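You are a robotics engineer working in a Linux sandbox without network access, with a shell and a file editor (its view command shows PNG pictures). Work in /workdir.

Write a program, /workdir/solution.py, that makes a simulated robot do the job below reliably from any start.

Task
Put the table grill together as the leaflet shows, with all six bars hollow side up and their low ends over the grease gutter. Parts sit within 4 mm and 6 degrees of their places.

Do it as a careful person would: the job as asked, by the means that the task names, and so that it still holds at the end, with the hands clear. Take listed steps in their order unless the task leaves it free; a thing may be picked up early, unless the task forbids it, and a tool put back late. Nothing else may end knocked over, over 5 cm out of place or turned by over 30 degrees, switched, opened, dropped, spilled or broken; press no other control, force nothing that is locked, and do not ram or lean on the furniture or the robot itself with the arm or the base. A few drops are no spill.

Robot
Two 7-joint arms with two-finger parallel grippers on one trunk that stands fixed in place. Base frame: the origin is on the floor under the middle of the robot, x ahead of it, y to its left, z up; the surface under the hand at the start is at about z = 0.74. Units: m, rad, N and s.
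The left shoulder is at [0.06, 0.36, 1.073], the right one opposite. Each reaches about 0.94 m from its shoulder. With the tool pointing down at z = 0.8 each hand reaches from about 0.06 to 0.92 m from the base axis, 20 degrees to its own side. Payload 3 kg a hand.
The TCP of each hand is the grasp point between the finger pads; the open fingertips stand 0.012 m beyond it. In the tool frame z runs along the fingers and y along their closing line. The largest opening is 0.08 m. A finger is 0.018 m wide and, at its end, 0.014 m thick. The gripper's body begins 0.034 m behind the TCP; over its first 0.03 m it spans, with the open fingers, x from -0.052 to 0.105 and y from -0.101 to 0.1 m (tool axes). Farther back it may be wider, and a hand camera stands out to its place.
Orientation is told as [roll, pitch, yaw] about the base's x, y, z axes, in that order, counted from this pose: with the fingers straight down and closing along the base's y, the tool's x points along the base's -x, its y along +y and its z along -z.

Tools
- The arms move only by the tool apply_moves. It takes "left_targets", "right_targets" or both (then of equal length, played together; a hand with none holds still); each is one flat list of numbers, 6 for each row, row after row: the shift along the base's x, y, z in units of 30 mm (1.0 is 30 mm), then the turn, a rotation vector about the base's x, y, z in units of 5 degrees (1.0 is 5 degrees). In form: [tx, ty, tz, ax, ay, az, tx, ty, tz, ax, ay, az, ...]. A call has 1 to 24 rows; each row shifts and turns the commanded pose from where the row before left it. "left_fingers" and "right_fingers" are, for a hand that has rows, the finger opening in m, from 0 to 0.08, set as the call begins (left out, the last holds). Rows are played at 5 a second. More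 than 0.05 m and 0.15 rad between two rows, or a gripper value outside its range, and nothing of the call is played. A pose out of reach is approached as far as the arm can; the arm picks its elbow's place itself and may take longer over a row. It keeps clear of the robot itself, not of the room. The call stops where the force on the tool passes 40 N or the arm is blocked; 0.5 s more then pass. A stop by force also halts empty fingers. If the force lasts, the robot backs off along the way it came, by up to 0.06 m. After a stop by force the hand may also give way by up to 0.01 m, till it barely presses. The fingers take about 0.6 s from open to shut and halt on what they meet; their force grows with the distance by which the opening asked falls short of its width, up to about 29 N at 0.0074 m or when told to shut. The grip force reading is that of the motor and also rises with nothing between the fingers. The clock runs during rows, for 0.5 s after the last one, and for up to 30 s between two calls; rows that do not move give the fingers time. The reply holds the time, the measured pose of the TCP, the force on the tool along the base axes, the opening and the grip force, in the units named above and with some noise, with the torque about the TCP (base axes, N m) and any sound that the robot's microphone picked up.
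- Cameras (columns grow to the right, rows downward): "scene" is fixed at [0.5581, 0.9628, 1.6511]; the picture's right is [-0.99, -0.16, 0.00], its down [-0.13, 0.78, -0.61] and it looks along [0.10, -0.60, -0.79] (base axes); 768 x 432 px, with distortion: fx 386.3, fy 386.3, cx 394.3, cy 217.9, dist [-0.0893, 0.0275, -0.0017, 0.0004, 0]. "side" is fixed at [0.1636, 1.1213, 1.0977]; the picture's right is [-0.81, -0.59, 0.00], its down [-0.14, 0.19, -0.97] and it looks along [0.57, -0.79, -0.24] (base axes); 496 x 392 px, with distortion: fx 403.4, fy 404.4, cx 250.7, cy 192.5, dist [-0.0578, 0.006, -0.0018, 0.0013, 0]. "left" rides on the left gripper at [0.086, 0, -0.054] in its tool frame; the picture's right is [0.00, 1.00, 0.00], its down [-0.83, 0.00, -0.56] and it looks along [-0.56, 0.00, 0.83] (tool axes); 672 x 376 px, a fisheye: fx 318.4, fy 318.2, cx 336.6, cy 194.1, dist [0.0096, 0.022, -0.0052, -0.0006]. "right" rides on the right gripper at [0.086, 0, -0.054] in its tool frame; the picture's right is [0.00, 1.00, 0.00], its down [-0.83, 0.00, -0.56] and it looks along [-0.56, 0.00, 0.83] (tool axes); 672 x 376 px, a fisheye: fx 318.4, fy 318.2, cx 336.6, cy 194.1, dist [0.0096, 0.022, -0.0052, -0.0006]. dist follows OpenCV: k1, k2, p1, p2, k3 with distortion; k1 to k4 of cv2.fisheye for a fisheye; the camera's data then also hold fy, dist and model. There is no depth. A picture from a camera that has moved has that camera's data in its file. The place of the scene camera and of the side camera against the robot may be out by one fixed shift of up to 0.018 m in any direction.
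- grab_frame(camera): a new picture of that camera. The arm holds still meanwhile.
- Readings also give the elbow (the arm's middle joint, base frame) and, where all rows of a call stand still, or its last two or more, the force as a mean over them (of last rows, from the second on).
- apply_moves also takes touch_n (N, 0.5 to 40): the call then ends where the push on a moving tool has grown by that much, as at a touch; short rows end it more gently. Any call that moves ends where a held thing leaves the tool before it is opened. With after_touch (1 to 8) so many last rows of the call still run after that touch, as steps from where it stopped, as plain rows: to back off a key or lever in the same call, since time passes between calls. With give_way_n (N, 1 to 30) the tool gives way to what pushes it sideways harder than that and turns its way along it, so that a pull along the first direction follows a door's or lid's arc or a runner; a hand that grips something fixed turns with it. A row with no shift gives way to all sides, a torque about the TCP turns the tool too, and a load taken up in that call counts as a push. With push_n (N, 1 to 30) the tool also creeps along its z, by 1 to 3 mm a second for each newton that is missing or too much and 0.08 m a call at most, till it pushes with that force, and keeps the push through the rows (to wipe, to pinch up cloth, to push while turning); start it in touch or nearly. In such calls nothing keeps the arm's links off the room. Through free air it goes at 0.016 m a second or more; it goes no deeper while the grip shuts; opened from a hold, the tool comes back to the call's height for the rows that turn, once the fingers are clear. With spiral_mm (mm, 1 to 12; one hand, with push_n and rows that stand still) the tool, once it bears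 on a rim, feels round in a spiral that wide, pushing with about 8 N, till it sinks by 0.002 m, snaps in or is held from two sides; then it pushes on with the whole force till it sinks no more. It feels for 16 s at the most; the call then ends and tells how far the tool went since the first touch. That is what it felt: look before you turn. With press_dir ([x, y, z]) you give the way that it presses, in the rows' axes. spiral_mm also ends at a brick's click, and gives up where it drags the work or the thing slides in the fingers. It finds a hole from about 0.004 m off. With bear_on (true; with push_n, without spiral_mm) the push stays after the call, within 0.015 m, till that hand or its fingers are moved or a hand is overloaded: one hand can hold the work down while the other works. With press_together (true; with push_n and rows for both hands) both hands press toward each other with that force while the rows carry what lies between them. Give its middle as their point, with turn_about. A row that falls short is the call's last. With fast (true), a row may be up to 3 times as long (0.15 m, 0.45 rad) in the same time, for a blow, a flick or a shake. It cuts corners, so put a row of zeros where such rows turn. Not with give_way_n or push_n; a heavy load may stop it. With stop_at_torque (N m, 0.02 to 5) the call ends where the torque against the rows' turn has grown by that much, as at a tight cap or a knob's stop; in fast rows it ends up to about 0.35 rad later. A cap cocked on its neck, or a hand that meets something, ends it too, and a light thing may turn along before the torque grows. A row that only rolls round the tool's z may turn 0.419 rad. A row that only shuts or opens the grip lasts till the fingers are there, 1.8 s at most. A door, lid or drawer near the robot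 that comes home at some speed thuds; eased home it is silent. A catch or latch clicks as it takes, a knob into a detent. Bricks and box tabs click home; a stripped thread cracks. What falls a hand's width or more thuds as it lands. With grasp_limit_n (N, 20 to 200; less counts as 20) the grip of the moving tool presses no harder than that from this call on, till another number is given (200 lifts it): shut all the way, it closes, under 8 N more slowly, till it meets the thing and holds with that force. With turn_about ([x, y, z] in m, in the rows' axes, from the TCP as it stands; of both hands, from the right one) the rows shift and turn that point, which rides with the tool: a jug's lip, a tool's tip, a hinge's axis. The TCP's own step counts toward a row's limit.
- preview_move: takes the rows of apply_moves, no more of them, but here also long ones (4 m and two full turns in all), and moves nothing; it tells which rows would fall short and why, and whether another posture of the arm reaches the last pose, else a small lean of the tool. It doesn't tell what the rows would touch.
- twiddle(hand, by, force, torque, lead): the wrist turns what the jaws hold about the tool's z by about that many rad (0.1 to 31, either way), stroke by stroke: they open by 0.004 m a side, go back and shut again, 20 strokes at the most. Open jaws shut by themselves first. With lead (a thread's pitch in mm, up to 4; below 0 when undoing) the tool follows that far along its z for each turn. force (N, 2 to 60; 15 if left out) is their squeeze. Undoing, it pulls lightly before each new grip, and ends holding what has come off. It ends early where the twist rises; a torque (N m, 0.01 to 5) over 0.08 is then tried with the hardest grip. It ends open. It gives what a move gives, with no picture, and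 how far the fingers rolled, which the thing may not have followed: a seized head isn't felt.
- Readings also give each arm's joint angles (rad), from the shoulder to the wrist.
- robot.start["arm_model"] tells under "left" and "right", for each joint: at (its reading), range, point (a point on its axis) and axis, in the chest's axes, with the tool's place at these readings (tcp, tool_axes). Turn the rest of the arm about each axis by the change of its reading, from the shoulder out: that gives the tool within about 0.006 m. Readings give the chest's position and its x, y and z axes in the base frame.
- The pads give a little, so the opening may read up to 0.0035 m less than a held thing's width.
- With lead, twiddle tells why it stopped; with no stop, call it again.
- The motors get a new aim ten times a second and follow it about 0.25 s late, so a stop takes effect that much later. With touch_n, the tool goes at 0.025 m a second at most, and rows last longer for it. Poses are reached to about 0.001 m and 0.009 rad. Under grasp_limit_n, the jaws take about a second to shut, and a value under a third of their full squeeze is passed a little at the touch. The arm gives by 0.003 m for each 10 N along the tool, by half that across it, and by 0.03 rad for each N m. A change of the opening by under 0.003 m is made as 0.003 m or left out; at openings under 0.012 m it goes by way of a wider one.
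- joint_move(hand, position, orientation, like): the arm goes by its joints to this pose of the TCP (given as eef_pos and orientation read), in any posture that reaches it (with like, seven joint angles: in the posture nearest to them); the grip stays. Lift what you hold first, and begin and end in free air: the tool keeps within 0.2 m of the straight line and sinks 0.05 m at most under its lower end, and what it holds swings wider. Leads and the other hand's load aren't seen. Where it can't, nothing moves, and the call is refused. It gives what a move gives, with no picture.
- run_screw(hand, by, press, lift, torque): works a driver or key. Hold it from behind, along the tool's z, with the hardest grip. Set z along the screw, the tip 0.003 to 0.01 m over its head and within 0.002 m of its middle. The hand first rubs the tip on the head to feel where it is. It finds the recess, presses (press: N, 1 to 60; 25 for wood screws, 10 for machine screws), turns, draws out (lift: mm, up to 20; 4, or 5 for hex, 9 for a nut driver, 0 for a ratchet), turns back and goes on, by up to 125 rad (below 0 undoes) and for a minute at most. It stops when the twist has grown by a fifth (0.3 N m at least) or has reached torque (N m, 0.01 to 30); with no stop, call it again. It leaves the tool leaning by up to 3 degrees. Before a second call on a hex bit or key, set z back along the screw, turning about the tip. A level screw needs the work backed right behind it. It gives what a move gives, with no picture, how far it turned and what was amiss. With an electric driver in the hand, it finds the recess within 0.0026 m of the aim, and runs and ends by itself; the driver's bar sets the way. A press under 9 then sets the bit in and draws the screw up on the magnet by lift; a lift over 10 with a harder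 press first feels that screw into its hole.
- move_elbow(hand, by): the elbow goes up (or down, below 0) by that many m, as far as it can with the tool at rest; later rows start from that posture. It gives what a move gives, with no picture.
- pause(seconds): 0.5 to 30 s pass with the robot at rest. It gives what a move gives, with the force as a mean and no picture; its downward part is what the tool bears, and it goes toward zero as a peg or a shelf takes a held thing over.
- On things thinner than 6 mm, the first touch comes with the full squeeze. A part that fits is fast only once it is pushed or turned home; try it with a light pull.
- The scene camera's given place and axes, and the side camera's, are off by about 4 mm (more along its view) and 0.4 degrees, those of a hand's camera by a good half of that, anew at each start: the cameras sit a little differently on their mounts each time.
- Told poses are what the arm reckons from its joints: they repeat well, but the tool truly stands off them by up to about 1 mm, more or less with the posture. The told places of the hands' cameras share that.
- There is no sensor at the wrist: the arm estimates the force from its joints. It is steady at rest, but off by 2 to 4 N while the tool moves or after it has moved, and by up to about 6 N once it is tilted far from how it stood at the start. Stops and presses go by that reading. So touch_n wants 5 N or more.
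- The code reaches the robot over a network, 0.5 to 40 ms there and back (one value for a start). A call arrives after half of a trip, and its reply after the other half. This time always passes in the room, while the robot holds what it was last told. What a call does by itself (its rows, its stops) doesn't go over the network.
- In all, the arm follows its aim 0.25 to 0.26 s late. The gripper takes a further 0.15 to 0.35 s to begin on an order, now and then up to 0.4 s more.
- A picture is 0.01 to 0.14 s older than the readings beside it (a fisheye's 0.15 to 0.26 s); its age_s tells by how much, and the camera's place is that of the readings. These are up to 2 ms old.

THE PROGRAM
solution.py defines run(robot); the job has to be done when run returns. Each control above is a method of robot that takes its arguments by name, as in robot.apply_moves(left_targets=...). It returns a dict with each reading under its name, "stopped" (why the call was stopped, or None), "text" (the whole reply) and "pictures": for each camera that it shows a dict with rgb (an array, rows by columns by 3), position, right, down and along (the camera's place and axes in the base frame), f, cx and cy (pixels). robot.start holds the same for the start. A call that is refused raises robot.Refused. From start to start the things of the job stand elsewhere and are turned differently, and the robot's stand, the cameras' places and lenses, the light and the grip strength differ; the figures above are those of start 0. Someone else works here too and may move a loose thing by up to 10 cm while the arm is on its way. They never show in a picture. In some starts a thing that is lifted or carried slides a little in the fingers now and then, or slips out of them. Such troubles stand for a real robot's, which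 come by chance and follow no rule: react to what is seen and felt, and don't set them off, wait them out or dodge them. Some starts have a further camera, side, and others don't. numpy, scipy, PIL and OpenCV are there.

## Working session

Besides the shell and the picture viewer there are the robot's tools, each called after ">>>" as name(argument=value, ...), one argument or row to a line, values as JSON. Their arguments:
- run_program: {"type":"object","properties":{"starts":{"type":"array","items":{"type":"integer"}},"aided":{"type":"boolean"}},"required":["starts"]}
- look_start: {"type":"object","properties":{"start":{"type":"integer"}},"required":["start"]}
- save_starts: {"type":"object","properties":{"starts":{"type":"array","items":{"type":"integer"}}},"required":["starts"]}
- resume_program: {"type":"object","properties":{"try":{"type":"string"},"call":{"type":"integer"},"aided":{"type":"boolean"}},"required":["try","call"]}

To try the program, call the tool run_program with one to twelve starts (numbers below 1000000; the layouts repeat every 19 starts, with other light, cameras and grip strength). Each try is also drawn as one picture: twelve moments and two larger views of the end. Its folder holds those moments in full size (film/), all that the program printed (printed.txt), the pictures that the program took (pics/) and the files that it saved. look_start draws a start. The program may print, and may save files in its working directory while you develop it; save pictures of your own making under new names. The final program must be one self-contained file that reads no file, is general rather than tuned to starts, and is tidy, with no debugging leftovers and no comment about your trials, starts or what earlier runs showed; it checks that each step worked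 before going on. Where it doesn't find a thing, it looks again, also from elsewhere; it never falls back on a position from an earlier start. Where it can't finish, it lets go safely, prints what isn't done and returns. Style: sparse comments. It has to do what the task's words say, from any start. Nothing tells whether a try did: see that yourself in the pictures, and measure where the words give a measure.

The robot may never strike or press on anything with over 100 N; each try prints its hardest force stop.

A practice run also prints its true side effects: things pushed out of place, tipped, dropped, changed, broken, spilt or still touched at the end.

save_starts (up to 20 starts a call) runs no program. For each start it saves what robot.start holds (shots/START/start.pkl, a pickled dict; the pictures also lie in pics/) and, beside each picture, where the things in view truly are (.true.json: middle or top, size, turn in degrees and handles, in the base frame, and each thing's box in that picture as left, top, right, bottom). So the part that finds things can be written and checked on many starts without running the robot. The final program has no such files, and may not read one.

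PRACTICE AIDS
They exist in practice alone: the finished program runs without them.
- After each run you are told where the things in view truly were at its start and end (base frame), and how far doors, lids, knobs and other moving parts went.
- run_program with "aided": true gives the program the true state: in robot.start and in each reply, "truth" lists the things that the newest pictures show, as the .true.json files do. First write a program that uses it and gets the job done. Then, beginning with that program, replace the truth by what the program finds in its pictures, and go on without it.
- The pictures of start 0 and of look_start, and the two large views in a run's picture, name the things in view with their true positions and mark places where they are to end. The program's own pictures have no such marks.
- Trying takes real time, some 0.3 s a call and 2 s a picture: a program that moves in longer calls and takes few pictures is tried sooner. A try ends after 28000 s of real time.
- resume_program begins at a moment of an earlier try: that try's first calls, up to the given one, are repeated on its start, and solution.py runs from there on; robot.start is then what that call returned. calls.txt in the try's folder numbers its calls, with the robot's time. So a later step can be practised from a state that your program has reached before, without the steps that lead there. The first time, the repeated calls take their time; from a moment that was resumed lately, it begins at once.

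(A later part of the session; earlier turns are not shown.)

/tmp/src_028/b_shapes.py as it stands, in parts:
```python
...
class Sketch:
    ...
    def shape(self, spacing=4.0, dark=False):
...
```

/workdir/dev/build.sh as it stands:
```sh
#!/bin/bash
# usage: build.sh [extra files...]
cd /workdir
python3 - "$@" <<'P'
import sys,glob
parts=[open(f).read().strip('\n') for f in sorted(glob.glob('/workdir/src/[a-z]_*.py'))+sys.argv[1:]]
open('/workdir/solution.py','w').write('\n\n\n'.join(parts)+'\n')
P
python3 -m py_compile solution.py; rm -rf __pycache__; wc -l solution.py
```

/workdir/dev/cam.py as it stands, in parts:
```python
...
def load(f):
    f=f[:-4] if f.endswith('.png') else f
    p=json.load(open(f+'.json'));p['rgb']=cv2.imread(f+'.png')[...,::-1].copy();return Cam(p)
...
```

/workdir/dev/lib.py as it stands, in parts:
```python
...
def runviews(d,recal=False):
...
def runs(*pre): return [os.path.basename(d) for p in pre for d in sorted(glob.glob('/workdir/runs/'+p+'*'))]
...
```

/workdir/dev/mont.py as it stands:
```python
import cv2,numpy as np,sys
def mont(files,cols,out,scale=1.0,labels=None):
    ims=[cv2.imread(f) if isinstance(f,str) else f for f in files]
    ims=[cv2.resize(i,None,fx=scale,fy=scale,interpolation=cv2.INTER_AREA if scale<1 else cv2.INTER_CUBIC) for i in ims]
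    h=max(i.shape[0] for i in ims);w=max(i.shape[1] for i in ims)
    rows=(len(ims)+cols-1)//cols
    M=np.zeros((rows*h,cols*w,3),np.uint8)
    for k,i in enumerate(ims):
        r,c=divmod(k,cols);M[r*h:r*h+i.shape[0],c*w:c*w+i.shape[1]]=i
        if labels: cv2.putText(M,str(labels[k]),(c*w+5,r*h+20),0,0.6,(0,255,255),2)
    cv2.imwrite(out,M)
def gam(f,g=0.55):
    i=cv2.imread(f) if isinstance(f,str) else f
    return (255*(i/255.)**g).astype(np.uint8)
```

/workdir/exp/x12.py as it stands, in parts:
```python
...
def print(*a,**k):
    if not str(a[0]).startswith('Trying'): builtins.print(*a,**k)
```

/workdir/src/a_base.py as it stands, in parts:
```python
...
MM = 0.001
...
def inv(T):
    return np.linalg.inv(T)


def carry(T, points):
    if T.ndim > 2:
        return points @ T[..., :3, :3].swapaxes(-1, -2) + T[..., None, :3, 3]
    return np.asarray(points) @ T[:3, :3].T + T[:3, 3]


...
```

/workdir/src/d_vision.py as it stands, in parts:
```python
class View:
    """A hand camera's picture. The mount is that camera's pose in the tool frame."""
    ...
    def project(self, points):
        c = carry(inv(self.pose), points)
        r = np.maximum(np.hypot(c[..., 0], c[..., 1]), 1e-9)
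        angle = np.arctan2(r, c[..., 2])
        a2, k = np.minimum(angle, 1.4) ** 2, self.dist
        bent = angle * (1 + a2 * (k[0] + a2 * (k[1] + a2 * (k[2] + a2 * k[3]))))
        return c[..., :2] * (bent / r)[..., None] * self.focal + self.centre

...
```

```bash
cd /workdir/dev && cat > t36.py <<'E'
from lib import *
# measured vs true lengthwise error of bars at inspections
R=[]
for d in runs(*sys.argv[1:]):
    V=runviews(d);rows=[]
    for f in V.fits:
        if f['shape']=='brazier': B=np.array(f['pose']);bv=f['views'][-1]
        if f['shape']!='bar': continue
        i=f['views'][-1];l=V.log[i];P=np.array(f['pose'])
        if P[2,3]<0.83 or l['opening']<0.025 or bv!=i or 'truth' not in l: continue
        c=carry(P,[0,0,0.0076]);t=min((t for t in l['truth'] if 'bar' in t[0]),key=lambda t:np.linalg.norm(t[1]-c))
        b=[t for t in l['truth'] if 'brazier' in t[0]][0]
        eb=(carry(B,[0,-0.018,0])-b[1])@B[:3,1]/MM;e=(c-t[1])@B[:3,1]/MM
        eye=carry(inv(B),(np.array(l['tool'])@np.array(l['mount']))[:3,3])
        R.append((e-eb,e,eb,eye[1]/MM,len(f['views'])));rows.append(R[-1])
    if rows: print(d[:3]+d[9:],np.mean(rows,0).round(1)[:4],np.std(rows,0).round(1)[0],end=' | ')
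R=np.array(R);print('\n',R.mean(0),R.std(0),np.percentile(R[:,0],[0,1,5,50,95,99,100]))
for lo,hi in((-300,-100),(-100,-50),(-50,0),(0,50),(50,300)):
    m=(R[:,3]>lo)&(R[:,3]<=hi);print(lo,hi,m.sum(),R[m,:3].mean(0).round(2) if m.any() else '',R[m,0].std().round(2) if m.any() else '')
E
OMP_NUM_THREADS=1 python3 t36.py 029 033 034; python3 - <<'E'
import json
print([t for t in json.load(open('/workdir/shots/0/pics/000_scene.true.json'))['things'] if 'bar' in t['name'] or 'braz' in t['name']][:2])
E
```

```text
029132 [  0.9   0.8  -0.  -72.5] 0.3 | 029137 [   0.5    0.4   -0.1 -173. ] 0.2 | 033120 [   0.4    0.4   -0.  -162.7] 0.3 | 033138 [ -0.1  -1.4  -1.3 -78.3] 0.3 | 033139 [   0.9    0.2   -0.7 -148. ] 0.5 | 033140 [   0.2   -0.6   -0.8 -134.2] 0.2 | 033141 [  -0.3    0.2    0.5 -112.8] 0.5 | 033142 [   0.3    1.6    1.3 -117.9] 0.3 | 033143 [  0.5  -0.3  -0.8 117.6] 0.3 | 033144 [   1.1   -0.3   -1.4 -140.3] 0.3 | 033145 [  -0.2   -0.3   -0.1 -127. ] 0.6 | 033146 [   0.     0.8    0.8 -149.2] 0.4 | 033147 [  -0.1    0.4    0.5 -143.4] 0.5 | 033148 [ 0.2  0.5  0.3 75.6] 0.6 | 034137 [ -0.4  -0.4   0.  -81.1] 0.3 | 034146 [ -0.4  -0.9  -0.4 -97.9] 0.8 | 034147 [  1.4   0.4  -0.9 -85.7] 0.3 | 
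 [  0.269   0.171  -0.098 -90.36    1.041] [  0.609   0.859   0.808 100.978   0.198] [-1.538 -0.953 -0.699  0.257  1.369  1.562  1.834]
-300 -100 171 [ 0.42  0.4  -0.02] 0.52
-100 -50 114 [ 0.07 -0.22 -0.29] 0.64
-50 0 0  
0 50 16 [ 0.01 -0.14 -0.16] 0.73
50 300 43 [0.28 0.43 0.15] 0.63
[{'name': 'table brazier', 'centre': [0.767, 0.216, 0.789], 'size': [0.308, 0.202, 0.098], 'yaw': -84.0, 'tilt': 0, 'foot_top_z': [0.74, 0.838], 'box': [323, 152, 400, 234]}, {'name': 'grill bar', 'centre': [0.696, -0.001, 0.769], 'size': [0.024, 0.19, 0.016], 'yaw': -88.0, 'tilt': 0, 'foot_top_z': [0.761, 0.776], 'box': [371, 145, 421, 155]}]
```

View /workdir/runs/034_start147/film.png

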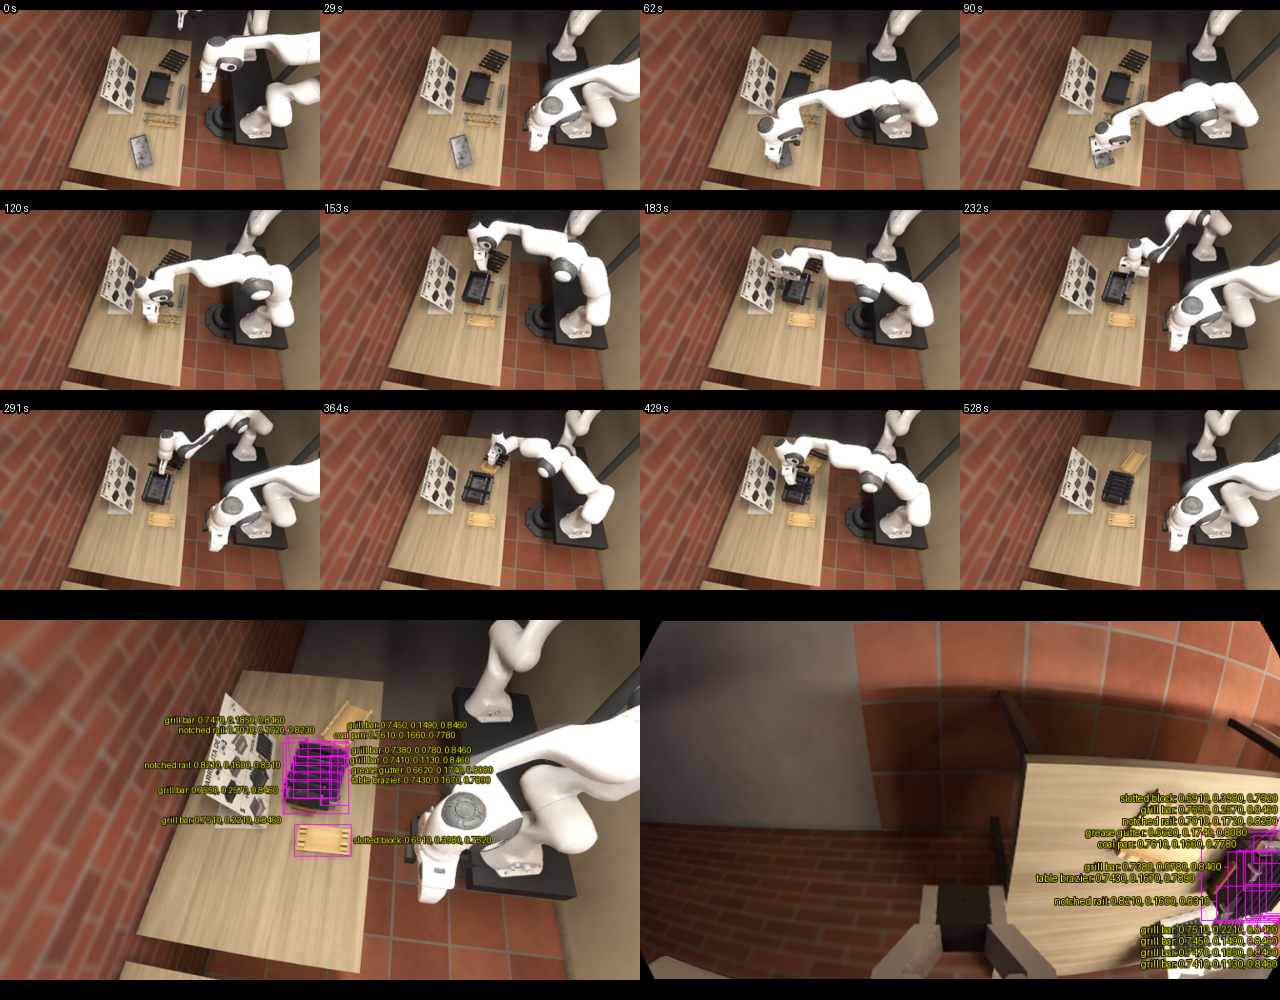

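```bash
cd /workdir; ls runs/034_start147 runs/034_start147/film | head -40; ls pics start0 start0/pics; ls dev | tr '\n' ' '
```

```text
runs/034_start147:
calls.txt
film
film.png
fits.json
log.json
pics
printed.txt
snaps.json
solution.py
trace.txt

runs/034_start147/film:
00_0s.png
01_29s.png
02_62s.png
03_90s.png
04_120s.png
05_153s.png
06_183s.png
07_232s.png
08_291s.png
09_364s.png
10_429s.png
11_528s.png
pics:

start0:
pics

start0/pics:
000_left.json
000_left.png
000_right.json
000_right.png
000_scene.json
000_scene.png
000_side.json
000_side.png
build.sh cam.py cases_b.pkl crop.py ctx.sh e1.py ed.py fitdims.py grade.py grips.py lib.py m1.png m2.png mkresume.py mont.py o1.txt o2.txt overview.py overview.txt rect.py show.py sim.py src_old t1.py t10.py t11.py t12.py t13.py t14.py t15.py t16.py t17.py t18.py t19.py t2.py t20.py t21.py t22.py t23.py t24.py t25.py t26.py t27.py t28.py t29.py t3.py t30.py t31.py t32.py t33.py t34.py t35.py t36.py t4.py t5.py t6.py t7.py t8.py t9.py xlib.py 
```

```bash
cd /workdir; ls runs | head -20 | tr '\n' ' '; ls exp; grep -l -i leaf dev/*.py exp/*.py; ls runs/001*/pics runs/002*/pics | head -60 | grep -v json | tr '\n' ' '
```

```text
002_start0 003_start10 003_start4 005_start13 006_start13 007_start11 008_start0 009_start0 010_start0 011_start1 011_start2 012_start2 013_start3 013_start4 013_start5 013_start6 013_start7 013_start8 014_start6 015_start6 common.py
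e1.py
state.py
trace.py
x1.py
x10.py
x11.py
x12.py
x2.py
x9.py
dev/t6.py
runs/002_start0/pics: 000_left.png 000_right.png 000_scene.png 000_side.png 002_left.png 004_left.png 006_left.png 009_left.png 011_left.png 013_left.png 015_left.png ls: cannot access 'runs/001*/pics': No such file or directory
```

```bash
cd /workdir; head -c 1800 dev/t6.py; cd dev; python3 - <<'E'
from mont import *
import glob
F=[f for f in sorted(glob.glob('../runs/002_start0/pics/*_left.png'))][1:]
mont([gam(f,0.8) for f in F],3,'m1.png',1,[f[-12:-9] for f in F])
E
```

```text
from lib import *
for s in range(19):
    T=truth(s);L=layout(s)
    l=[t for t in T if t['name']=='leaflet']
    print(s,L['brazier'][:2,3].round(3),[(t['centre'],t['size'],t['yaw']) for t in l][:1],set(t['name'] for t in T)-{'leaflet','table brazier','coal pan','grease gutter','notched rail','grill bar','notched block','slotted block'})
```

View /workdir/dev/m1.png

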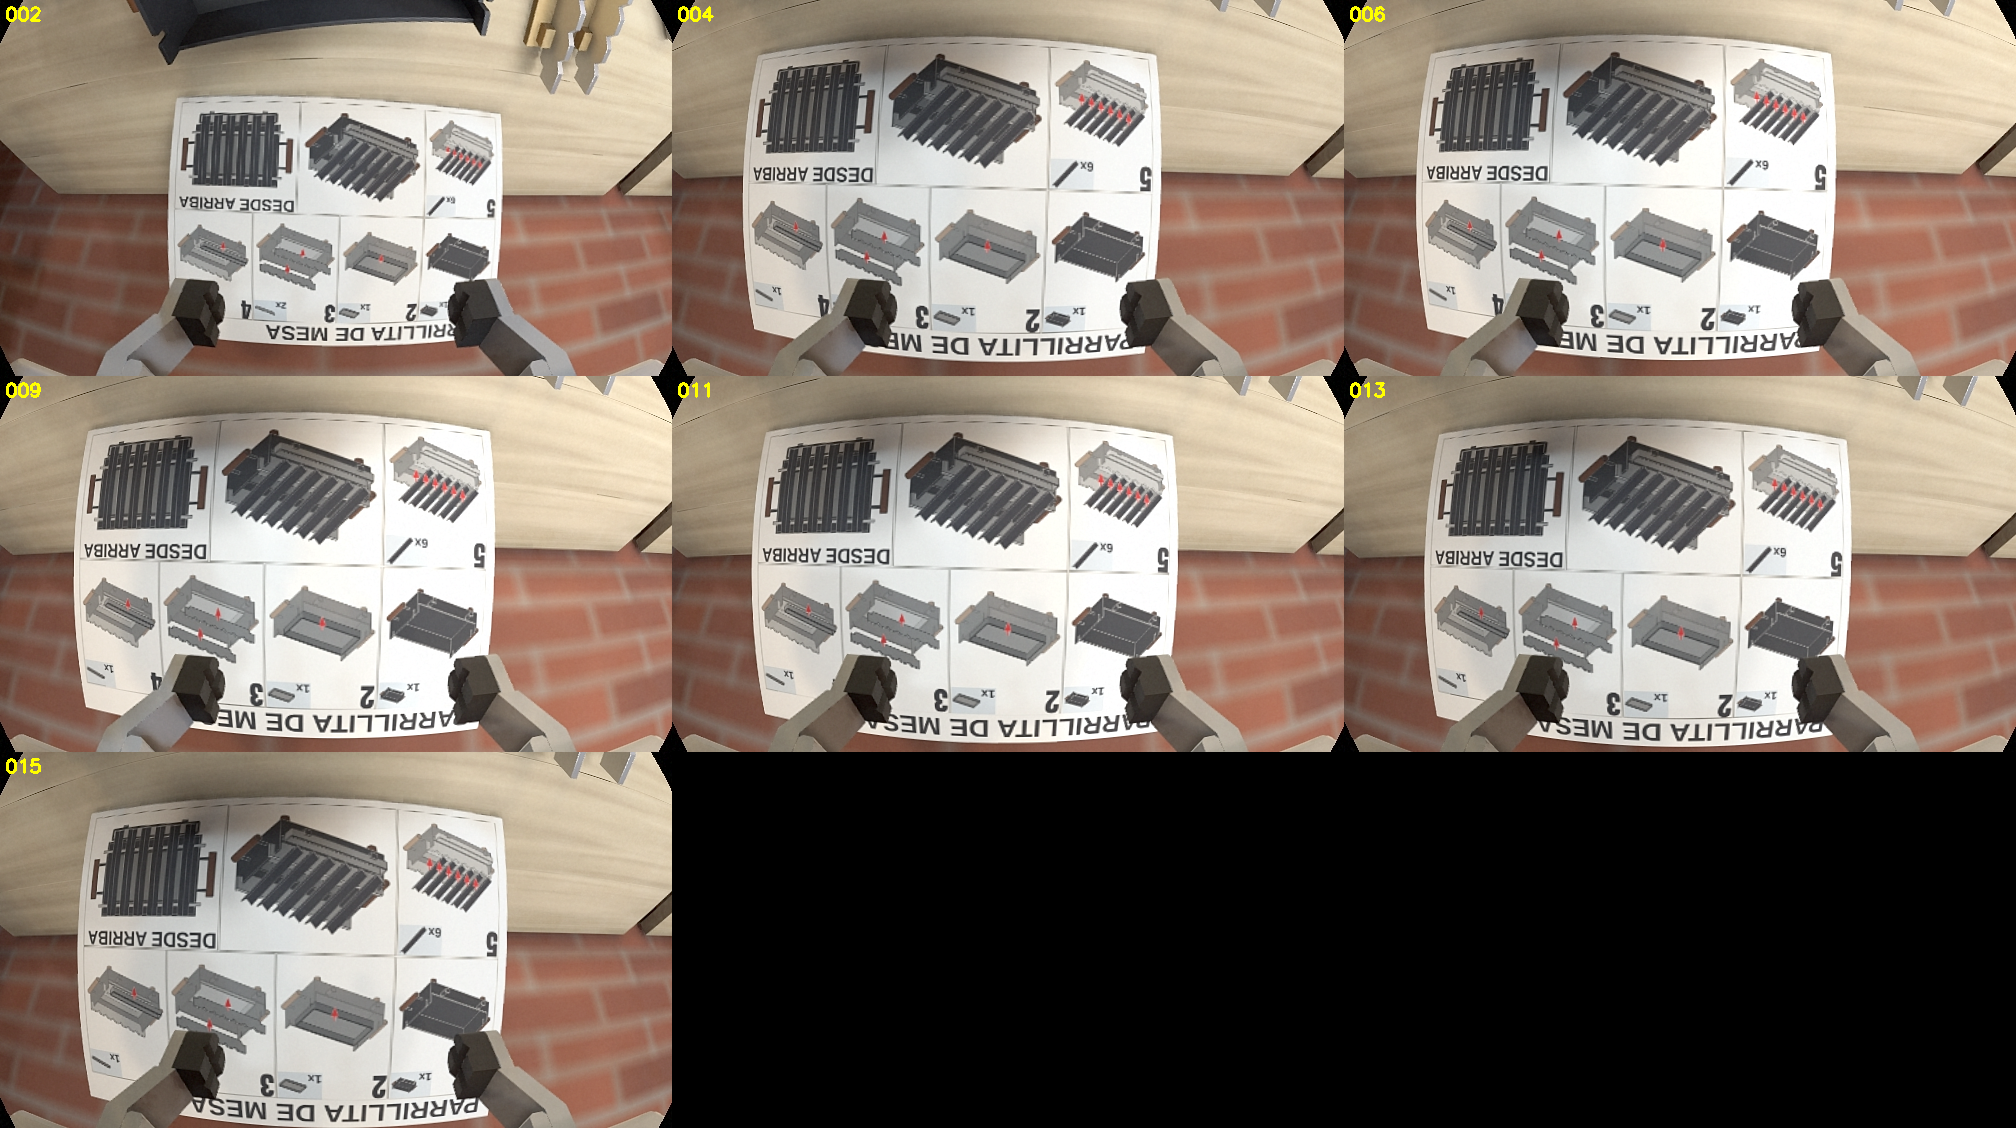

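```bash
cd /workdir/dev; cat > t37.py <<'E'
from lib import *
F=[f for f in sorted(glob.glob('../runs/002_start0/pics/*_left.png'))][2:]
def pin(f,centre,S=6,N=1000):
    p=json.load(open(f[:-4]+'.json'));p['rgb']=cv2.imread(f);v=View(p,np.eye(4),0.08,np.eye(4));v.image=np.float32(p['rgb'])
    u=(np.arange(N)-N/2)/318/S*1.3
    g=np.stack(np.broadcast_arrays(centre[0]+u[None],centre[1]+u[:,None],1.0),-1)
    return cv2.remap(v.image,v.project(g).astype(np.float32),None,cv2.INTER_LANCZOS4)
def ray(px):
    d=(np.array(px)-[336.6,194.1])/318.3;a=np.linalg.norm(d);return d/a*np.tan(a/(1+0.0096*a*a+0.022*a**4))
C=[(143,108),(149,106),(146,108),(153,110),(157,112),(152,117)]
ims=[pin(f,ray(c)) for f,c in zip(F,C)]
ref=ims[2];g=lambda i:cv2.GaussianBlur(i.mean(2),(0,0),3);acc=[]
for i in ims:
    H=np.eye(3,dtype=np.float32);sh=cv2.phaseCorrelate(np.float64(g(ref)),np.float64(g(i)))[0];H[0,2],H[1,2]=sh
    m=np.zeros(ref.shape[:2],np.uint8);m[100:900,60:940]=1
    cc,H=cv2.findTransformECC(g(ref),g(i),H,cv2.MOTION_HOMOGRAPHY,(3,200,1e-6),m,1);print(cc)
    acc.append(cv2.warpPerspective(i,H,(1000,1000),flags=cv2.INTER_CUBIC+cv2.WARP_INVERSE_MAP))
A=np.mean(acc,0);A=A+1.2*(A-cv2.GaussianBlur(A,(0,0),5));np.save('leaf.npy',A)
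cv2.imwrite('m1.png',gam(np.clip(A,0,255).astype(np.uint8),0.6))
E
python3 t37.py
```

```text
0.9920285274515763
0.8587877313708667
0.9999999950935208
0.9903973216124187
0.9916652650102774
0.9911024274839393
```

View /workdir/dev/m1.png

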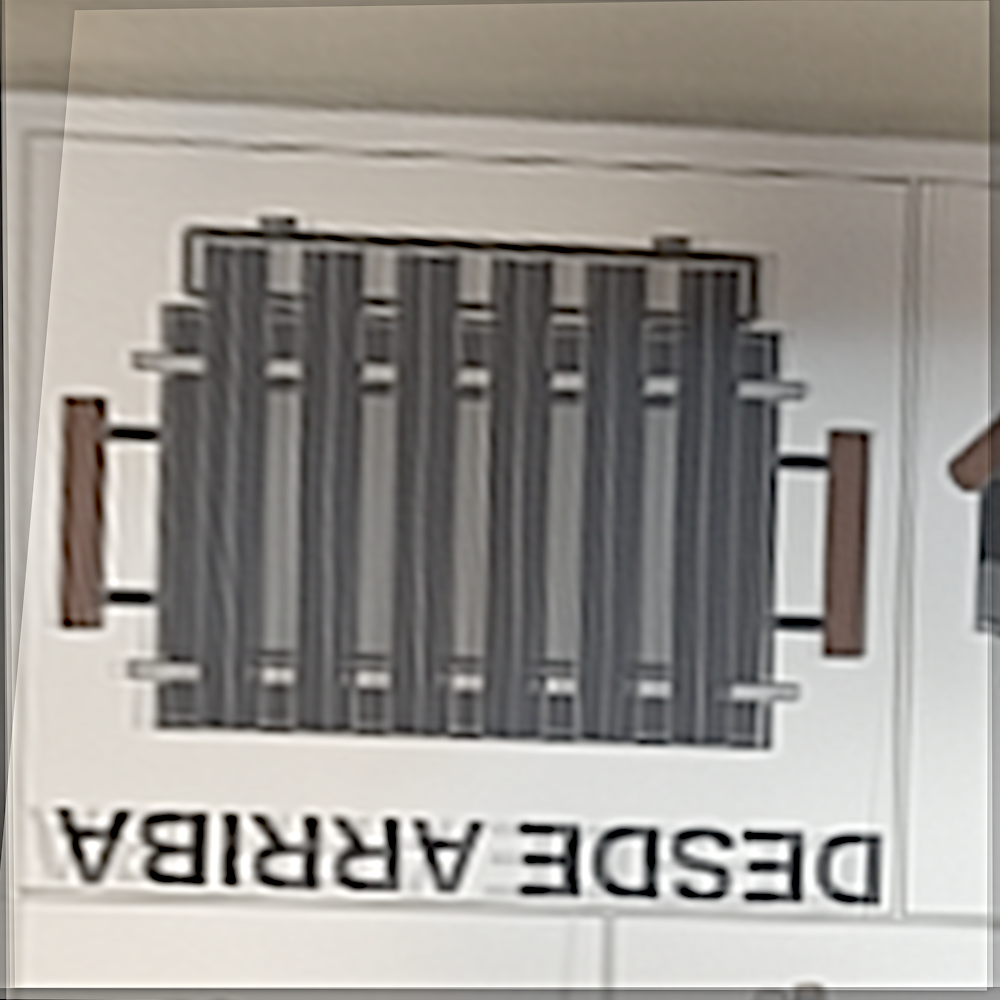

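```bash
cd /workdir; dev/build.sh exp/common.py exp/trace.py
```

```text
1581 solution.py
```

>>> run_program(
  starts=[149,150,151,152,153,154,155,156,157,158,159,160],
  aided=true,
)

```text
start 149: the program ran to its end; ended at 539 s after 273 calls; force stops 0; side effects: none; picture: runs/035_start149/film.png
truly, at the start (base frame, m): table brazier middle [0.809, 0.235, 0.789], turned -87.0 degrees; coal pan middle [0.776, 0.673, 0.754], turned -128.0 degrees; grease gutter middle [0.628, 0.2, 0.75], turned 113.0 degrees; notched rail middle [0.756, 0.506, 0.771], turned -6.0 degrees; notched rail middle [0.751, 0.456, 0.771], turned -6.0 degrees; grill bar middle [0.694, 0.019, 0.769], turned -90.0 degrees; grill bar middle [0.694, -0.021, 0.769], turned -90.0 degrees; grill bar middle [0.694, -0.061, 0.769], turned -90.0 degrees; grill bar middle [0.694, -0.101, 0.769], turned -90.0 degrees; grill bar middle [0.694, -0.141, 0.769], turned -90.0 degrees; grill bar middle [0.694, -0.181, 0.769], turned -90.0 degrees; notched block middle [0.694, -0.081, 0.754], turned -90.0 degrees; slotted block middle [0.754, 0.481, 0.752], turned -96.0 degrees
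truly, at the end (base frame, m): table brazier middle [0.612, 0.253, 0.789], turned -87.0 degrees; coal pan middle [0.63, 0.254, 0.778], turned -88.0 degrees; grease gutter middle [0.531, 0.249, 0.808], turned 93.0 degrees; notched rail middle [0.569, 0.251, 0.823], turned -87.0 degrees; notched rail middle [0.69, 0.256, 0.831], turned -87.0 degrees; grill bar middle [0.615, 0.307, 0.846], turned -88.0 degrees; grill bar middle [0.614, 0.343, 0.846], turned -88.0 degrees; grill bar middle [0.616, 0.271, 0.846], turned -88.0 degrees; grill bar middle [0.617, 0.235, 0.846], turned -88.0 degrees; grill bar middle [0.62, 0.163, 0.846], turned -88.0 degrees; grill bar middle [0.619, 0.199, 0.846], turned -88.0 degrees
The grill is put together.
real 565 cpu 53

start 150: the program ran to its end; ended at 591 s after 291 calls; force stops 0; side effects: none; picture: runs/035_start150/film.png
truly, at the start (base frame, m): table brazier middle [0.769, 0.052, 0.789], turned -92.0 degrees; coal pan middle [0.765, 0.523, 0.754], turned 100.0 degrees; grease gutter middle [0.581, 0.12, 0.75], turned 95.0 degrees; notched rail middle [0.803, 0.313, 0.771], turned 3.0 degrees; notched rail middle [0.805, 0.263, 0.771], turned 3.0 degrees; grill bar middle [0.758, -0.184, 0.769], turned -98.0 degrees; grill bar middle [0.753, -0.224, 0.769], turned -98.0 degrees; grill bar middle [0.747, -0.263, 0.769], turned -98.0 degrees; grill bar middle [0.742, -0.303, 0.769], turned -98.0 degrees; grill bar middle [0.737, -0.343, 0.769], turned -98.0 degrees; grill bar middle [0.731, -0.382, 0.769], turned -98.0 degrees; notched block middle [0.745, -0.283, 0.754], turned -98.0 degrees; slotted block middle [0.804, 0.288, 0.752], turned -87.0 degrees
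truly, at the end (base frame, m): table brazier middle [0.654, 0.025, 0.789], turned -93.0 degrees; coal pan middle [0.672, 0.025, 0.778], turned 88.0 degrees; grease gutter middle [0.574, 0.029, 0.808], turned 88.0 degrees; notched rail middle [0.732, 0.022, 0.831], turned -93.0 degrees; notched rail middle [0.613, 0.027, 0.823], turned -93.0 degrees; grill bar middle [0.658, 0.007, 0.846], turned 87.0 degrees; grill bar middle [0.662, 0.079, 0.846], turned -93.0 degrees; grill bar middle [0.657, -0.029, 0.846], turned -93.0 degrees; grill bar middle [0.656, -0.065, 0.846], turned -93.0 degrees; grill bar middle [0.66, 0.043, 0.846], turned -93.0 degrees; grill bar middle [0.664, 0.115, 0.846], turned -93.0 degrees
Trying again: the brazier is no longer where it was.
The grill is put together.
real 588 cpu 61

start 151: the program ran to its end; ended at 528 s after 270 calls; force stops 0; side effects: none; picture: runs/035_start151/film.png
truly, at the start (base frame, m): table brazier middle [0.813, 0.073, 0.789], turned -102.0 degrees; coal pan middle [0.852, 0.469, 0.754], turned 21.0 degrees; grease gutter middle [0.639, 0.054, 0.75], turned 83.0 degrees; notched rail middle [0.74, 0.34, 0.771], turned 0.0 degrees; notched rail middle [0.74, 0.29, 0.771], turned 0.0 degrees; grill bar middle [0.806, -0.187, 0.769], turned -116.0 degrees; grill bar middle [0.789, -0.223, 0.769], turned -116.0 degrees; grill bar middle [0.771, -0.259, 0.769], turned -116.0 degrees; grill bar middle [0.753, -0.295, 0.769], turned -116.0 degrees; grill bar middle [0.736, -0.331, 0.769], turned -116.0 degrees; grill bar middle [0.718, -0.366, 0.769], turned -116.0 degrees; slotted block middle [0.74, 0.315, 0.752], turned -90.0 degrees; notched block middle [0.762, -0.277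, 0.754], turned -116.0 degrees
truly, at the end (base frame, m): table brazier middle [0.673, 0.042, 0.789], turned -101.0 degrees; coal pan middle [0.69, 0.04, 0.778], turned 79.0 degrees; grease gutter middle [0.594, 0.057, 0.808], turned 80.0 degrees; notched rail middle [0.632, 0.05, 0.823], turned -101.0 degrees; notched rail middle [0.75, 0.027, 0.831], turned -101.0 degrees; grill bar middle [0.688, 0.094, 0.846], turned -101.0 degrees; grill bar middle [0.682, 0.059, 0.846], turned -101.0 degrees; grill bar middle [0.661, -0.047, 0.846], turned -101.0 degrees; grill bar middle [0.667, -0.012, 0.846], turned -101.0 degrees; grill bar middle [0.674, 0.024, 0.846], turned -101.0 degrees; grill bar middle [0.695, 0.13, 0.846], turned -101.0 degrees
The grill is put together.
real 556 cpu 53

start 152: the program ran to its end; ended at 477 s after 249 calls; force stops 0; side effects: none; picture: runs/035_start152/film.png
truly, at the start (base frame, m): table brazier middle [0.767, 0.216, 0.789], turned -84.0 degrees; coal pan middle [0.732, 0.678, 0.754], turned 143.0 degrees; grease gutter middle [0.57, 0.243, 0.75], turned -99.0 degrees; notched rail middle [0.802, 0.503, 0.771], turned 9.0 degrees; notched rail middle [0.81, 0.454, 0.771], turned 9.0 degrees; grill bar middle [0.696, -0.001, 0.769], turned -88.0 degrees; grill bar middle [0.697, -0.041, 0.769], turned -88.0 degrees; grill bar middle [0.698, -0.081, 0.769], turned -88.0 degrees; grill bar middle [0.699, -0.121, 0.769], turned -88.0 degrees; grill bar middle [0.701, -0.161, 0.769], turned -88.0 degrees; grill bar middle [0.702, -0.201, 0.769], turned -88.0 degrees; notched block middle [0.699, -0.101, 0.754], turned -88.0 degrees
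truly, at the end (base frame, m): table brazier middle [0.767, 0.216, 0.789], turned -84.0 degrees; coal pan middle [0.784, 0.218, 0.778], turned 96.0 degrees; grease gutter middle [0.685, 0.207, 0.808], turned 96.0 degrees; notched rail middle [0.845, 0.224, 0.831], turned -84.0 degrees; notched rail middle [0.726, 0.213, 0.823], turned -84.0 degrees; grill bar middle [0.763, 0.307, 0.846], turned -85.0 degrees; grill bar middle [0.774, 0.199, 0.846], turned -85.0 degrees; grill bar middle [0.777, 0.163, 0.846], turned -85.0 degrees; grill bar middle [0.771, 0.235, 0.846], turned -85.0 degrees; grill bar middle [0.767, 0.271, 0.846], turned -85.0 degrees; grill bar middle [0.782, 0.128, 0.846], turned -85.0 degrees
The grill is put together.
real 520 cpu 49

start 153: the program ran to its end; ended at 557 s after 275 calls; force stops 0; side effects: none; picture: runs/035_start153/film.png
truly, at the start (base frame, m): table brazier middle [0.752, 0.23, 0.789], turned -174.0 degrees; coal pan middle [0.796, 0.633, 0.754], turned -105.0 degrees; grease gutter middle [0.732, 0.046, 0.75], turned -179.0 degrees; notched rail middle [0.737, 0.452, 0.771], turned 1.0 degrees; notched rail middle [0.738, 0.402, 0.771], turned 1.0 degrees; grill bar middle [0.83, -0.066, 0.769], turned -88.0 degrees; grill bar middle [0.831, -0.106, 0.769], turned -88.0 degrees; grill bar middle [0.832, -0.146, 0.769], turned -88.0 degrees; grill bar middle [0.833, -0.186, 0.769], turned -88.0 degrees; grill bar middle [0.834, -0.226, 0.769], turned -88.0 degrees; grill bar middle [0.836, -0.266, 0.769], turned -88.0 degrees; slotted block middle [0.737, 0.427, 0.752], turned -89.0 degrees; notched block middle [0.833, -0.166, 0.754], turned -88.0 degrees
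truly, at the end (base frame, m): table brazier middle [0.677, 0.154, 0.789], turned -174.0 degrees; coal pan middle [0.679, 0.137, 0.778], turned -173.0 degrees; grease gutter middle [0.669, 0.235, 0.808], turned -174.0 degrees; notched rail middle [0.686, 0.077, 0.831], turned 6.0 degrees; notched rail middle [0.673, 0.196, 0.823], turned 6.0 degrees; grill bar middle [0.768, 0.159, 0.846], turned -174.0 degrees; grill bar middle [0.696, 0.15, 0.846], turned 6.0 degrees; grill bar middle [0.732, 0.154, 0.846], turned 6.0 degrees; grill bar middle [0.625, 0.143, 0.846], turned 6.0 degrees; grill bar middle [0.589, 0.139, 0.846], turned 6.0 degrees; grill bar middle [0.66, 0.147, 0.846], turned 6.0 degrees
The grill is put together.
real 569 cpu 55

start 154: the program ran to its end; ended at 513 s after 257 calls; force stops 0; side effects: none; picture: runs/035_start154/film.png
truly, at the start (base frame, m): table brazier middle [0.748, 0.165, 0.789], turned -93.0 degrees; coal pan middle [0.729, 0.659, 0.754], turned 50.0 degrees; grease gutter middle [0.603, -0.017, 0.75], turned 88.0 degrees; notched rail middle [0.811, 0.451, 0.771], turned 11.0 degrees; notched rail middle [0.82, 0.402, 0.771], turned 11.0 degrees; grill bar middle [0.765, -0.034, 0.769], turned -88.0 degrees; grill bar middle [0.766, -0.074, 0.769], turned -88.0 degrees; grill bar middle [0.768, -0.114, 0.769], turned -88.0 degrees; grill bar middle [0.769, -0.154, 0.769], turned -88.0 degrees; grill bar middle [0.77, -0.194, 0.769], turned -88.0 degrees; grill bar middle [0.771, -0.234, 0.769], turned -88.0 degrees; slotted block middle [0.816, 0.426, 0.752], turned -79.0 degrees
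truly, at the end (base frame, m): table brazier middle [0.708, 0.198, 0.789], turned -94.0 degrees; coal pan middle [0.726, 0.198, 0.778], turned -93.0 degrees; grease gutter middle [0.627, 0.205, 0.808], turned 86.0 degrees; notched rail middle [0.785, 0.193, 0.831], turned -94.0 degrees; notched rail middle [0.666, 0.201, 0.823], turned -93.0 degrees; grill bar middle [0.714, 0.216, 0.846], turned -94.0 degrees; grill bar middle [0.716, 0.252, 0.846], turned -94.0 degrees; grill bar middle [0.718, 0.288, 0.846], turned -94.0 degrees; grill bar middle [0.707, 0.108, 0.846], turned -94.0 degrees; grill bar middle [0.71, 0.144, 0.846], turned -94.0 degrees; grill bar middle [0.712, 0.18, 0.846], turned -94.0 degrees
The grill is put together.
real 529 cpu 47

start 155: the program ran to its end; ended at 565 s after 291 calls; force stops 0; side effects: none; picture: runs/035_start155/film.png
truly, at the start (base frame, m): table brazier middle [0.75, 0.168, 0.789], turned -92.0 degrees; coal pan middle [0.723, 0.635, 0.754], turned 68.0 degrees; grease gutter middle [0.592, 0.066, 0.75], turned -100.0 degrees; notched rail middle [0.805, 0.444, 0.771], turned -2.0 degrees; notched rail middle [0.803, 0.394, 0.771], turned -2.0 degrees; grill bar middle [0.84, -0.076, 0.769], turned -120.0 degrees; grill bar middle [0.82, -0.111, 0.769], turned -120.0 degrees; grill bar middle [0.8, -0.146, 0.769], turned -120.0 degrees; grill bar middle [0.78, -0.181, 0.769], turned -120.0 degrees; grill bar middle [0.761, -0.215, 0.769], turned -120.0 degrees; grill bar middle [0.741, -0.25, 0.769], turned -120.0 degrees; slotted block middle [0.804, 0.419, 0.752], turned -92.0 degrees; notched block middle [0.79, -0.163, 0.754], turned -120.0 degrees
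truly, at the end (base frame, m): table brazier middle [0.63, 0.152, 0.789], turned -91.0 degrees; coal pan middle [0.648, 0.151, 0.778], turned 89.0 degrees; grease gutter middle [0.55, 0.153, 0.808], turned -91.0 degrees; notched rail middle [0.708, 0.151, 0.831], turned -91.0 degrees; notched rail middle [0.588, 0.153, 0.823], turned -92.0 degrees; grill bar middle [0.638, 0.242, 0.846], turned -91.0 degrees; grill bar middle [0.637, 0.206, 0.846], turned -91.0 degrees; grill bar middle [0.634, 0.098, 0.846], turned -91.0 degrees; grill bar middle [0.635, 0.134, 0.846], turned -91.0 degrees; grill bar middle [0.636, 0.17, 0.846], turned -91.0 degrees; grill bar middle [0.634, 0.062, 0.846], turned -91.0 degrees
Trying again: the gutter has left the fingers.
Trying again: the rail has left the fingers.
The grill is put together.
real 579 cpu 58

start 156: the program ran to its end; ended at 538 s after 276 calls; force stops 0; side effects: none; picture: runs/035_start156/film.png
truly, at the start (base frame, m): table brazier middle [0.778, 0.216, 0.789], turned -87.0 degrees; coal pan middle [0.781, 0.685, 0.754], turned 149.0 degrees; grease gutter middle [0.634, 0.341, 0.75], turned -92.0 degrees; notched rail middle [0.779, 0.533, 0.771], turned -1.0 degrees; notched rail middle [0.778, 0.483, 0.771], turned -1.0 degrees; grill bar middle [0.685, -0.012, 0.769], turned -68.0 degrees; grill bar middle [0.701, -0.049, 0.769], turned -68.0 degrees; grill bar middle [0.716, -0.086, 0.769], turned -68.0 degrees; grill bar middle [0.731, -0.123, 0.769], turned -68.0 degrees; grill bar middle [0.746, -0.16, 0.769], turned -68.0 degrees; grill bar middle [0.762, -0.197, 0.769], turned -68.0 degrees; notched block middle [0.723, -0.104, 0.754], turned -68.0 degrees
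truly, at the end (base frame, m): table brazier middle [0.778, 0.216, 0.789], turned -87.0 degrees; coal pan middle [0.796, 0.216, 0.778], turned 94.0 degrees; grease gutter middle [0.697, 0.211, 0.808], turned -87.0 degrees; notched rail middle [0.736, 0.214, 0.823], turned -87.0 degrees; notched rail middle [0.855, 0.219, 0.831], turned -87.0 degrees; grill bar middle [0.784, 0.198, 0.846], turned -88.0 degrees; grill bar middle [0.782, 0.234, 0.846], turned -88.0 degrees; grill bar middle [0.78, 0.27, 0.846], turned -88.0 degrees; grill bar middle [0.778, 0.306, 0.846], turned -88.0 degrees; grill bar middle [0.788, 0.126, 0.846], turned -88.0 degrees; grill bar middle [0.785, 0.162, 0.846], turned -88.0 degrees
Trying again: the left arm was stopped on its way.
Trying again: the coal pan has left the fingers.
Trying again: the rail has left the fingers.
The grill is put together.
real 565 cpu 58

start 157: the program ran to its end; ended at 552 s after 273 calls; force stops 0; side effects: none; picture: runs/035_start157/film.png
truly, at the start (base frame, m): table brazier middle [0.843, 0.012, 0.789], turned -92.0 degrees; coal pan middle [0.84, 0.482, 0.754], turned 8.0 degrees; grease gutter middle [0.638, 0.007, 0.75], turned 84.0 degrees; notched rail middle [0.794, 0.298, 0.771], turned 8.0 degrees; notched rail middle [0.8, 0.249, 0.771], turned 8.0 degrees; grill bar middle [0.786, -0.204, 0.769], turned -89.0 degrees; grill bar middle [0.786, -0.244, 0.769], turned -89.0 degrees; grill bar middle [0.787, -0.284, 0.769], turned -89.0 degrees; grill bar middle [0.788, -0.324, 0.769], turned -89.0 degrees; grill bar middle [0.789, -0.364, 0.769], turned -89.0 degrees; grill bar middle [0.79, -0.404, 0.769], turned -89.0 degrees; notched block middle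 [0.788, -0.304, 0.754], turned -89.0 degrees; slotted block middle [0.797, 0.273, 0.752], turned -82.0 degrees
truly, at the end (base frame, m): table brazier middle [0.665, 0.048, 0.789], turned -92.0 degrees; coal pan middle [0.683, 0.048, 0.778], turned 89.0 degrees; grease gutter middle [0.584, 0.05, 0.808], turned 88.0 degrees; notched rail middle [0.623, 0.049, 0.823], turned -91.0 degrees; notched rail middle [0.742, 0.046, 0.831], turned -92.0 degrees; grill bar middle [0.667, -0.042, 0.846], turned -92.0 degrees; grill bar middle [0.669, 0.03, 0.846], turned -92.0 degrees; grill bar middle [0.67, 0.066, 0.846], turned -92.0 degrees; grill bar middle [0.671, 0.102, 0.846], turned -92.0 degrees; grill bar middle [0.668, -0.006, 0.846], turned -92.0 degrees; grill bar middle [0.672, 0.138, 0.846], turned -92.0 degrees
The grill is put together.
real 576 cpu 53

start 158: the program ran to its end; ended at 558 s after 285 calls; force stops 0; side effects: none; picture: runs/035_start158/film.png
truly, at the start (base frame, m): table brazier middle [0.789, 0.171, 0.789], turned -89.0 degrees; coal pan middle [0.681, 0.626, 0.754], turned -92.0 degrees; grease gutter middle [0.622, 0.167, 0.75], turned -78.0 degrees; notched rail middle [0.708, 0.441, 0.771], turned 5.0 degrees; notched rail middle [0.712, 0.391, 0.771], turned 5.0 degrees; grill bar middle [0.665, -0.055, 0.769], turned -78.0 degrees; grill bar middle [0.673, -0.095, 0.769], turned -78.0 degrees; grill bar middle [0.682, -0.134, 0.769], turned -78.0 degrees; grill bar middle [0.69, -0.173, 0.769], turned -78.0 degrees; grill bar middle [0.698, -0.212, 0.769], turned -78.0 degrees; grill bar middle [0.707, -0.251, 0.769], turned -78.0 degrees; slotted block middle [0.71, 0.416, 0.752], turned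 -85.0 degrees; notched block middle [0.686, -0.153, 0.754], turned -78.0 degrees
truly, at the end (base frame, m): table brazier middle [0.608, 0.172, 0.789], turned -88.0 degrees; coal pan middle [0.626, 0.173, 0.778], turned -88.0 degrees; grease gutter middle [0.527, 0.169, 0.808], turned -88.0 degrees; notched rail middle [0.566, 0.172, 0.823], turned -88.0 degrees; notched rail middle [0.686, 0.175, 0.831], turned -88.0 degrees; grill bar middle [0.61, 0.263, 0.846], turned -88.0 degrees; grill bar middle [0.613, 0.191, 0.846], turned -88.0 degrees; grill bar middle [0.611, 0.227, 0.846], turned -88.0 degrees; grill bar middle [0.616, 0.083, 0.846], turned -88.0 degrees; grill bar middle [0.615, 0.119, 0.846], turned -88.0 degrees; grill bar middle [0.614, 0.155, 0.846], turned -88.0 degrees
The grill is put together.
real 603 cpu 53

start 159: the program ran to its end; ended at 550 s after 273 calls; force stops 0; side effects: none; picture: runs/035_start159/film.png
truly, at the start (base frame, m): table brazier middle [0.899, 0.104, 0.789], turned -93.0 degrees; coal pan middle [0.833, 0.521, 0.754], turned 164.0 degrees; grease gutter middle [0.684, 0.273, 0.75], turned -99.0 degrees; notched rail middle [0.864, 0.37, 0.771], turned -4.0 degrees; notched rail middle [0.861, 0.32, 0.771], turned -4.0 degrees; grill bar middle [0.773, -0.115, 0.769], turned -98.0 degrees; grill bar middle [0.767, -0.155, 0.769], turned -98.0 degrees; grill bar middle [0.762, -0.194, 0.769], turned -98.0 degrees; grill bar middle [0.756, -0.234, 0.769], turned -98.0 degrees; grill bar middle [0.751, -0.274, 0.769], turned -98.0 degrees; grill bar middle [0.746, -0.313, 0.769], turned -98.0 degrees; notched block middle [0.759, -0.214, 0.754], turned -98.0 degrees
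truly, at the end (base frame, m): table brazier middle [0.722, 0.125, 0.789], turned -93.0 degrees; coal pan middle [0.739, 0.125, 0.778], turned 87.0 degrees; grease gutter middle [0.641, 0.129, 0.808], turned 87.0 degrees; notched rail middle [0.8, 0.121, 0.831], turned -93.0 degrees; notched rail middle [0.68, 0.128, 0.823], turned 87.0 degrees; grill bar middle [0.725, 0.071, 0.846], turned -93.0 degrees; grill bar middle [0.732, 0.215, 0.846], turned -93.0 degrees; grill bar middle [0.726, 0.107, 0.846], turned -93.0 degrees; grill bar middle [0.722, 0.035, 0.846], turned -93.0 degrees; grill bar middle [0.728, 0.143, 0.846], turned -93.0 degrees; grill bar middle [0.73, 0.179, 0.846], turned -93.0 degrees
The grill is put together.
real 565 cpu 51

start 160: the program ran to its end; ended at 540 s after 276 calls; force stops 0; side effects: none; picture: runs/035_start160/film.png
truly, at the start (base frame, m): table brazier middle [0.781, 0.201, 0.789], turned 0.0 degrees; coal pan middle [0.662, 0.708, 0.754], turned -67.0 degrees; grease gutter middle [0.711, 0.34, 0.75], turned -4.0 degrees; notched rail middle [0.785, 0.512, 0.771], turned 4.0 degrees; notched rail middle [0.788, 0.462, 0.771], turned 4.0 degrees; grill bar middle [0.639, -0.035, 0.769], turned -56.0 degrees; grill bar middle [0.661, -0.068, 0.769], turned -56.0 degrees; grill bar middle [0.683, -0.102, 0.769], turned -56.0 degrees; grill bar middle [0.706, -0.135, 0.769], turned -56.0 degrees; grill bar middle [0.728, -0.168, 0.769], turned -56.0 degrees; grill bar middle [0.75, -0.202, 0.769], turned -56.0 degrees; notched block middle [0.695, -0.118, 0.754], turned -56.0 degrees; slotted block middle [0.786, 0.487, 0.752], turned -86.0 degrees
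truly, at the end (base frame, m): table brazier middle [0.727, 0.143, 0.789], turned -1.0 degrees; coal pan middle [0.727, 0.161, 0.778], turned -1.0 degrees; grease gutter middle [0.726, 0.062, 0.808], turned -1.0 degrees; notched rail middle [0.729, 0.221, 0.831], turned -1.0 degrees; notched rail middle [0.727, 0.101, 0.823], turned -1.0 degrees; grill bar middle [0.746, 0.148, 0.846], turned 179.0 degrees; grill bar middle [0.782, 0.148, 0.846], turned -1.0 degrees; grill bar middle [0.818, 0.147, 0.846], turned 179.0 degrees; grill bar middle [0.674, 0.149, 0.846], turned -1.0 degrees; grill bar middle [0.638, 0.149, 0.846], turned -1.0 degrees; grill bar middle [0.71, 0.149, 0.846], turned -1.0 degrees
Trying again: the gutter is no longer where it was.
The grill is put together.
real 567 cpu 60
```

```bash
cd /workdir && python3 dev/grade.py 035
```

```text
035_start149 worst 2.7 pan (-0,0,0) gut (-0,0,0) rail (-0,-1,0) (1,0,0) bar y (1,-0,-1,-2,-2,-3) drag1 
035_start150 worst 1.4 pan (-1,-0,0) gut (0,1,0) rail (-1,0,0) (0,1,0) bar y (-1,-1,-1,-1,-0,1) drag2 find1 Trouble the brazier is no longer where it was
035_start151 worst 1.7 pan (-1,-1,0) gut (0,1,0) rail (-0,0,0) (0,0,0) bar y (-1,-1,-0,-2,-2,-1) drag1 
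035_start152 worst 1.6 pan (-0,-1,0) gut (0,-1,0) rail (0,0,0) (-1,1,0) bar y (-0,-0,-0,-1,-2,-0)  
035_start153 worst 1.8 pan (-0,-1,0) gut (-1,0,0) rail (-1,-0,0) (-0,-0,0) bar y (-1,-0,-0,-1,-0,-0) drag1 
035_start154 worst 2.4 pan (-1,-0,0) gut (-1,0,0) rail (-0,-1,0) (-0,-0,0) bar y (-2,-2,-1,-1,-0,-1) drag1 
035_start155 worst 1.5 pan (1,0,0) gut (0,1,0) rail (-0,0,0) (-0,-0,0) bar y (0,0,-0,-1,-1,-0) drag1 find2 Trouble the gutter has left the fingers
035_start156 worst 1.9 pan (1,-0,0) gut (1,0,0) rail (-0,-0,0) (1,-1,0) bar y (-1,-1,-1,-1,-2,-1) find2 Trouble the left arm was stopped on its way
035_start157 worst 2.2 pan (-1,-0,0) gut (1,0,0) rail (0,-0,0) (-1,-1,0) bar y (-2,-2,-2,-1,-1,-1) drag1 
035_start158 worst 1.5 pan (-0,0,0) gut (0,0,0) rail (-1,0,0) (-0,0,0) bar y (-1,-1,-0,-1,-1,-1) drag1 
035_start159 worst 1.4 pan (-1,-1,0) gut (0,0,0) rail (-0,0,0) (-1,-0,0) bar y (-1,-1,-1,-1,-0,-1) drag1 
035_start160 worst 1.8 pan (-0,-0,0) gut (0,0,0) rail (1,0,0) (1,0,0) bar y (-2,-1,-0,-1,-0,-0) drag1 nudge1 find1 Trouble the gutter is no longer where it was
```

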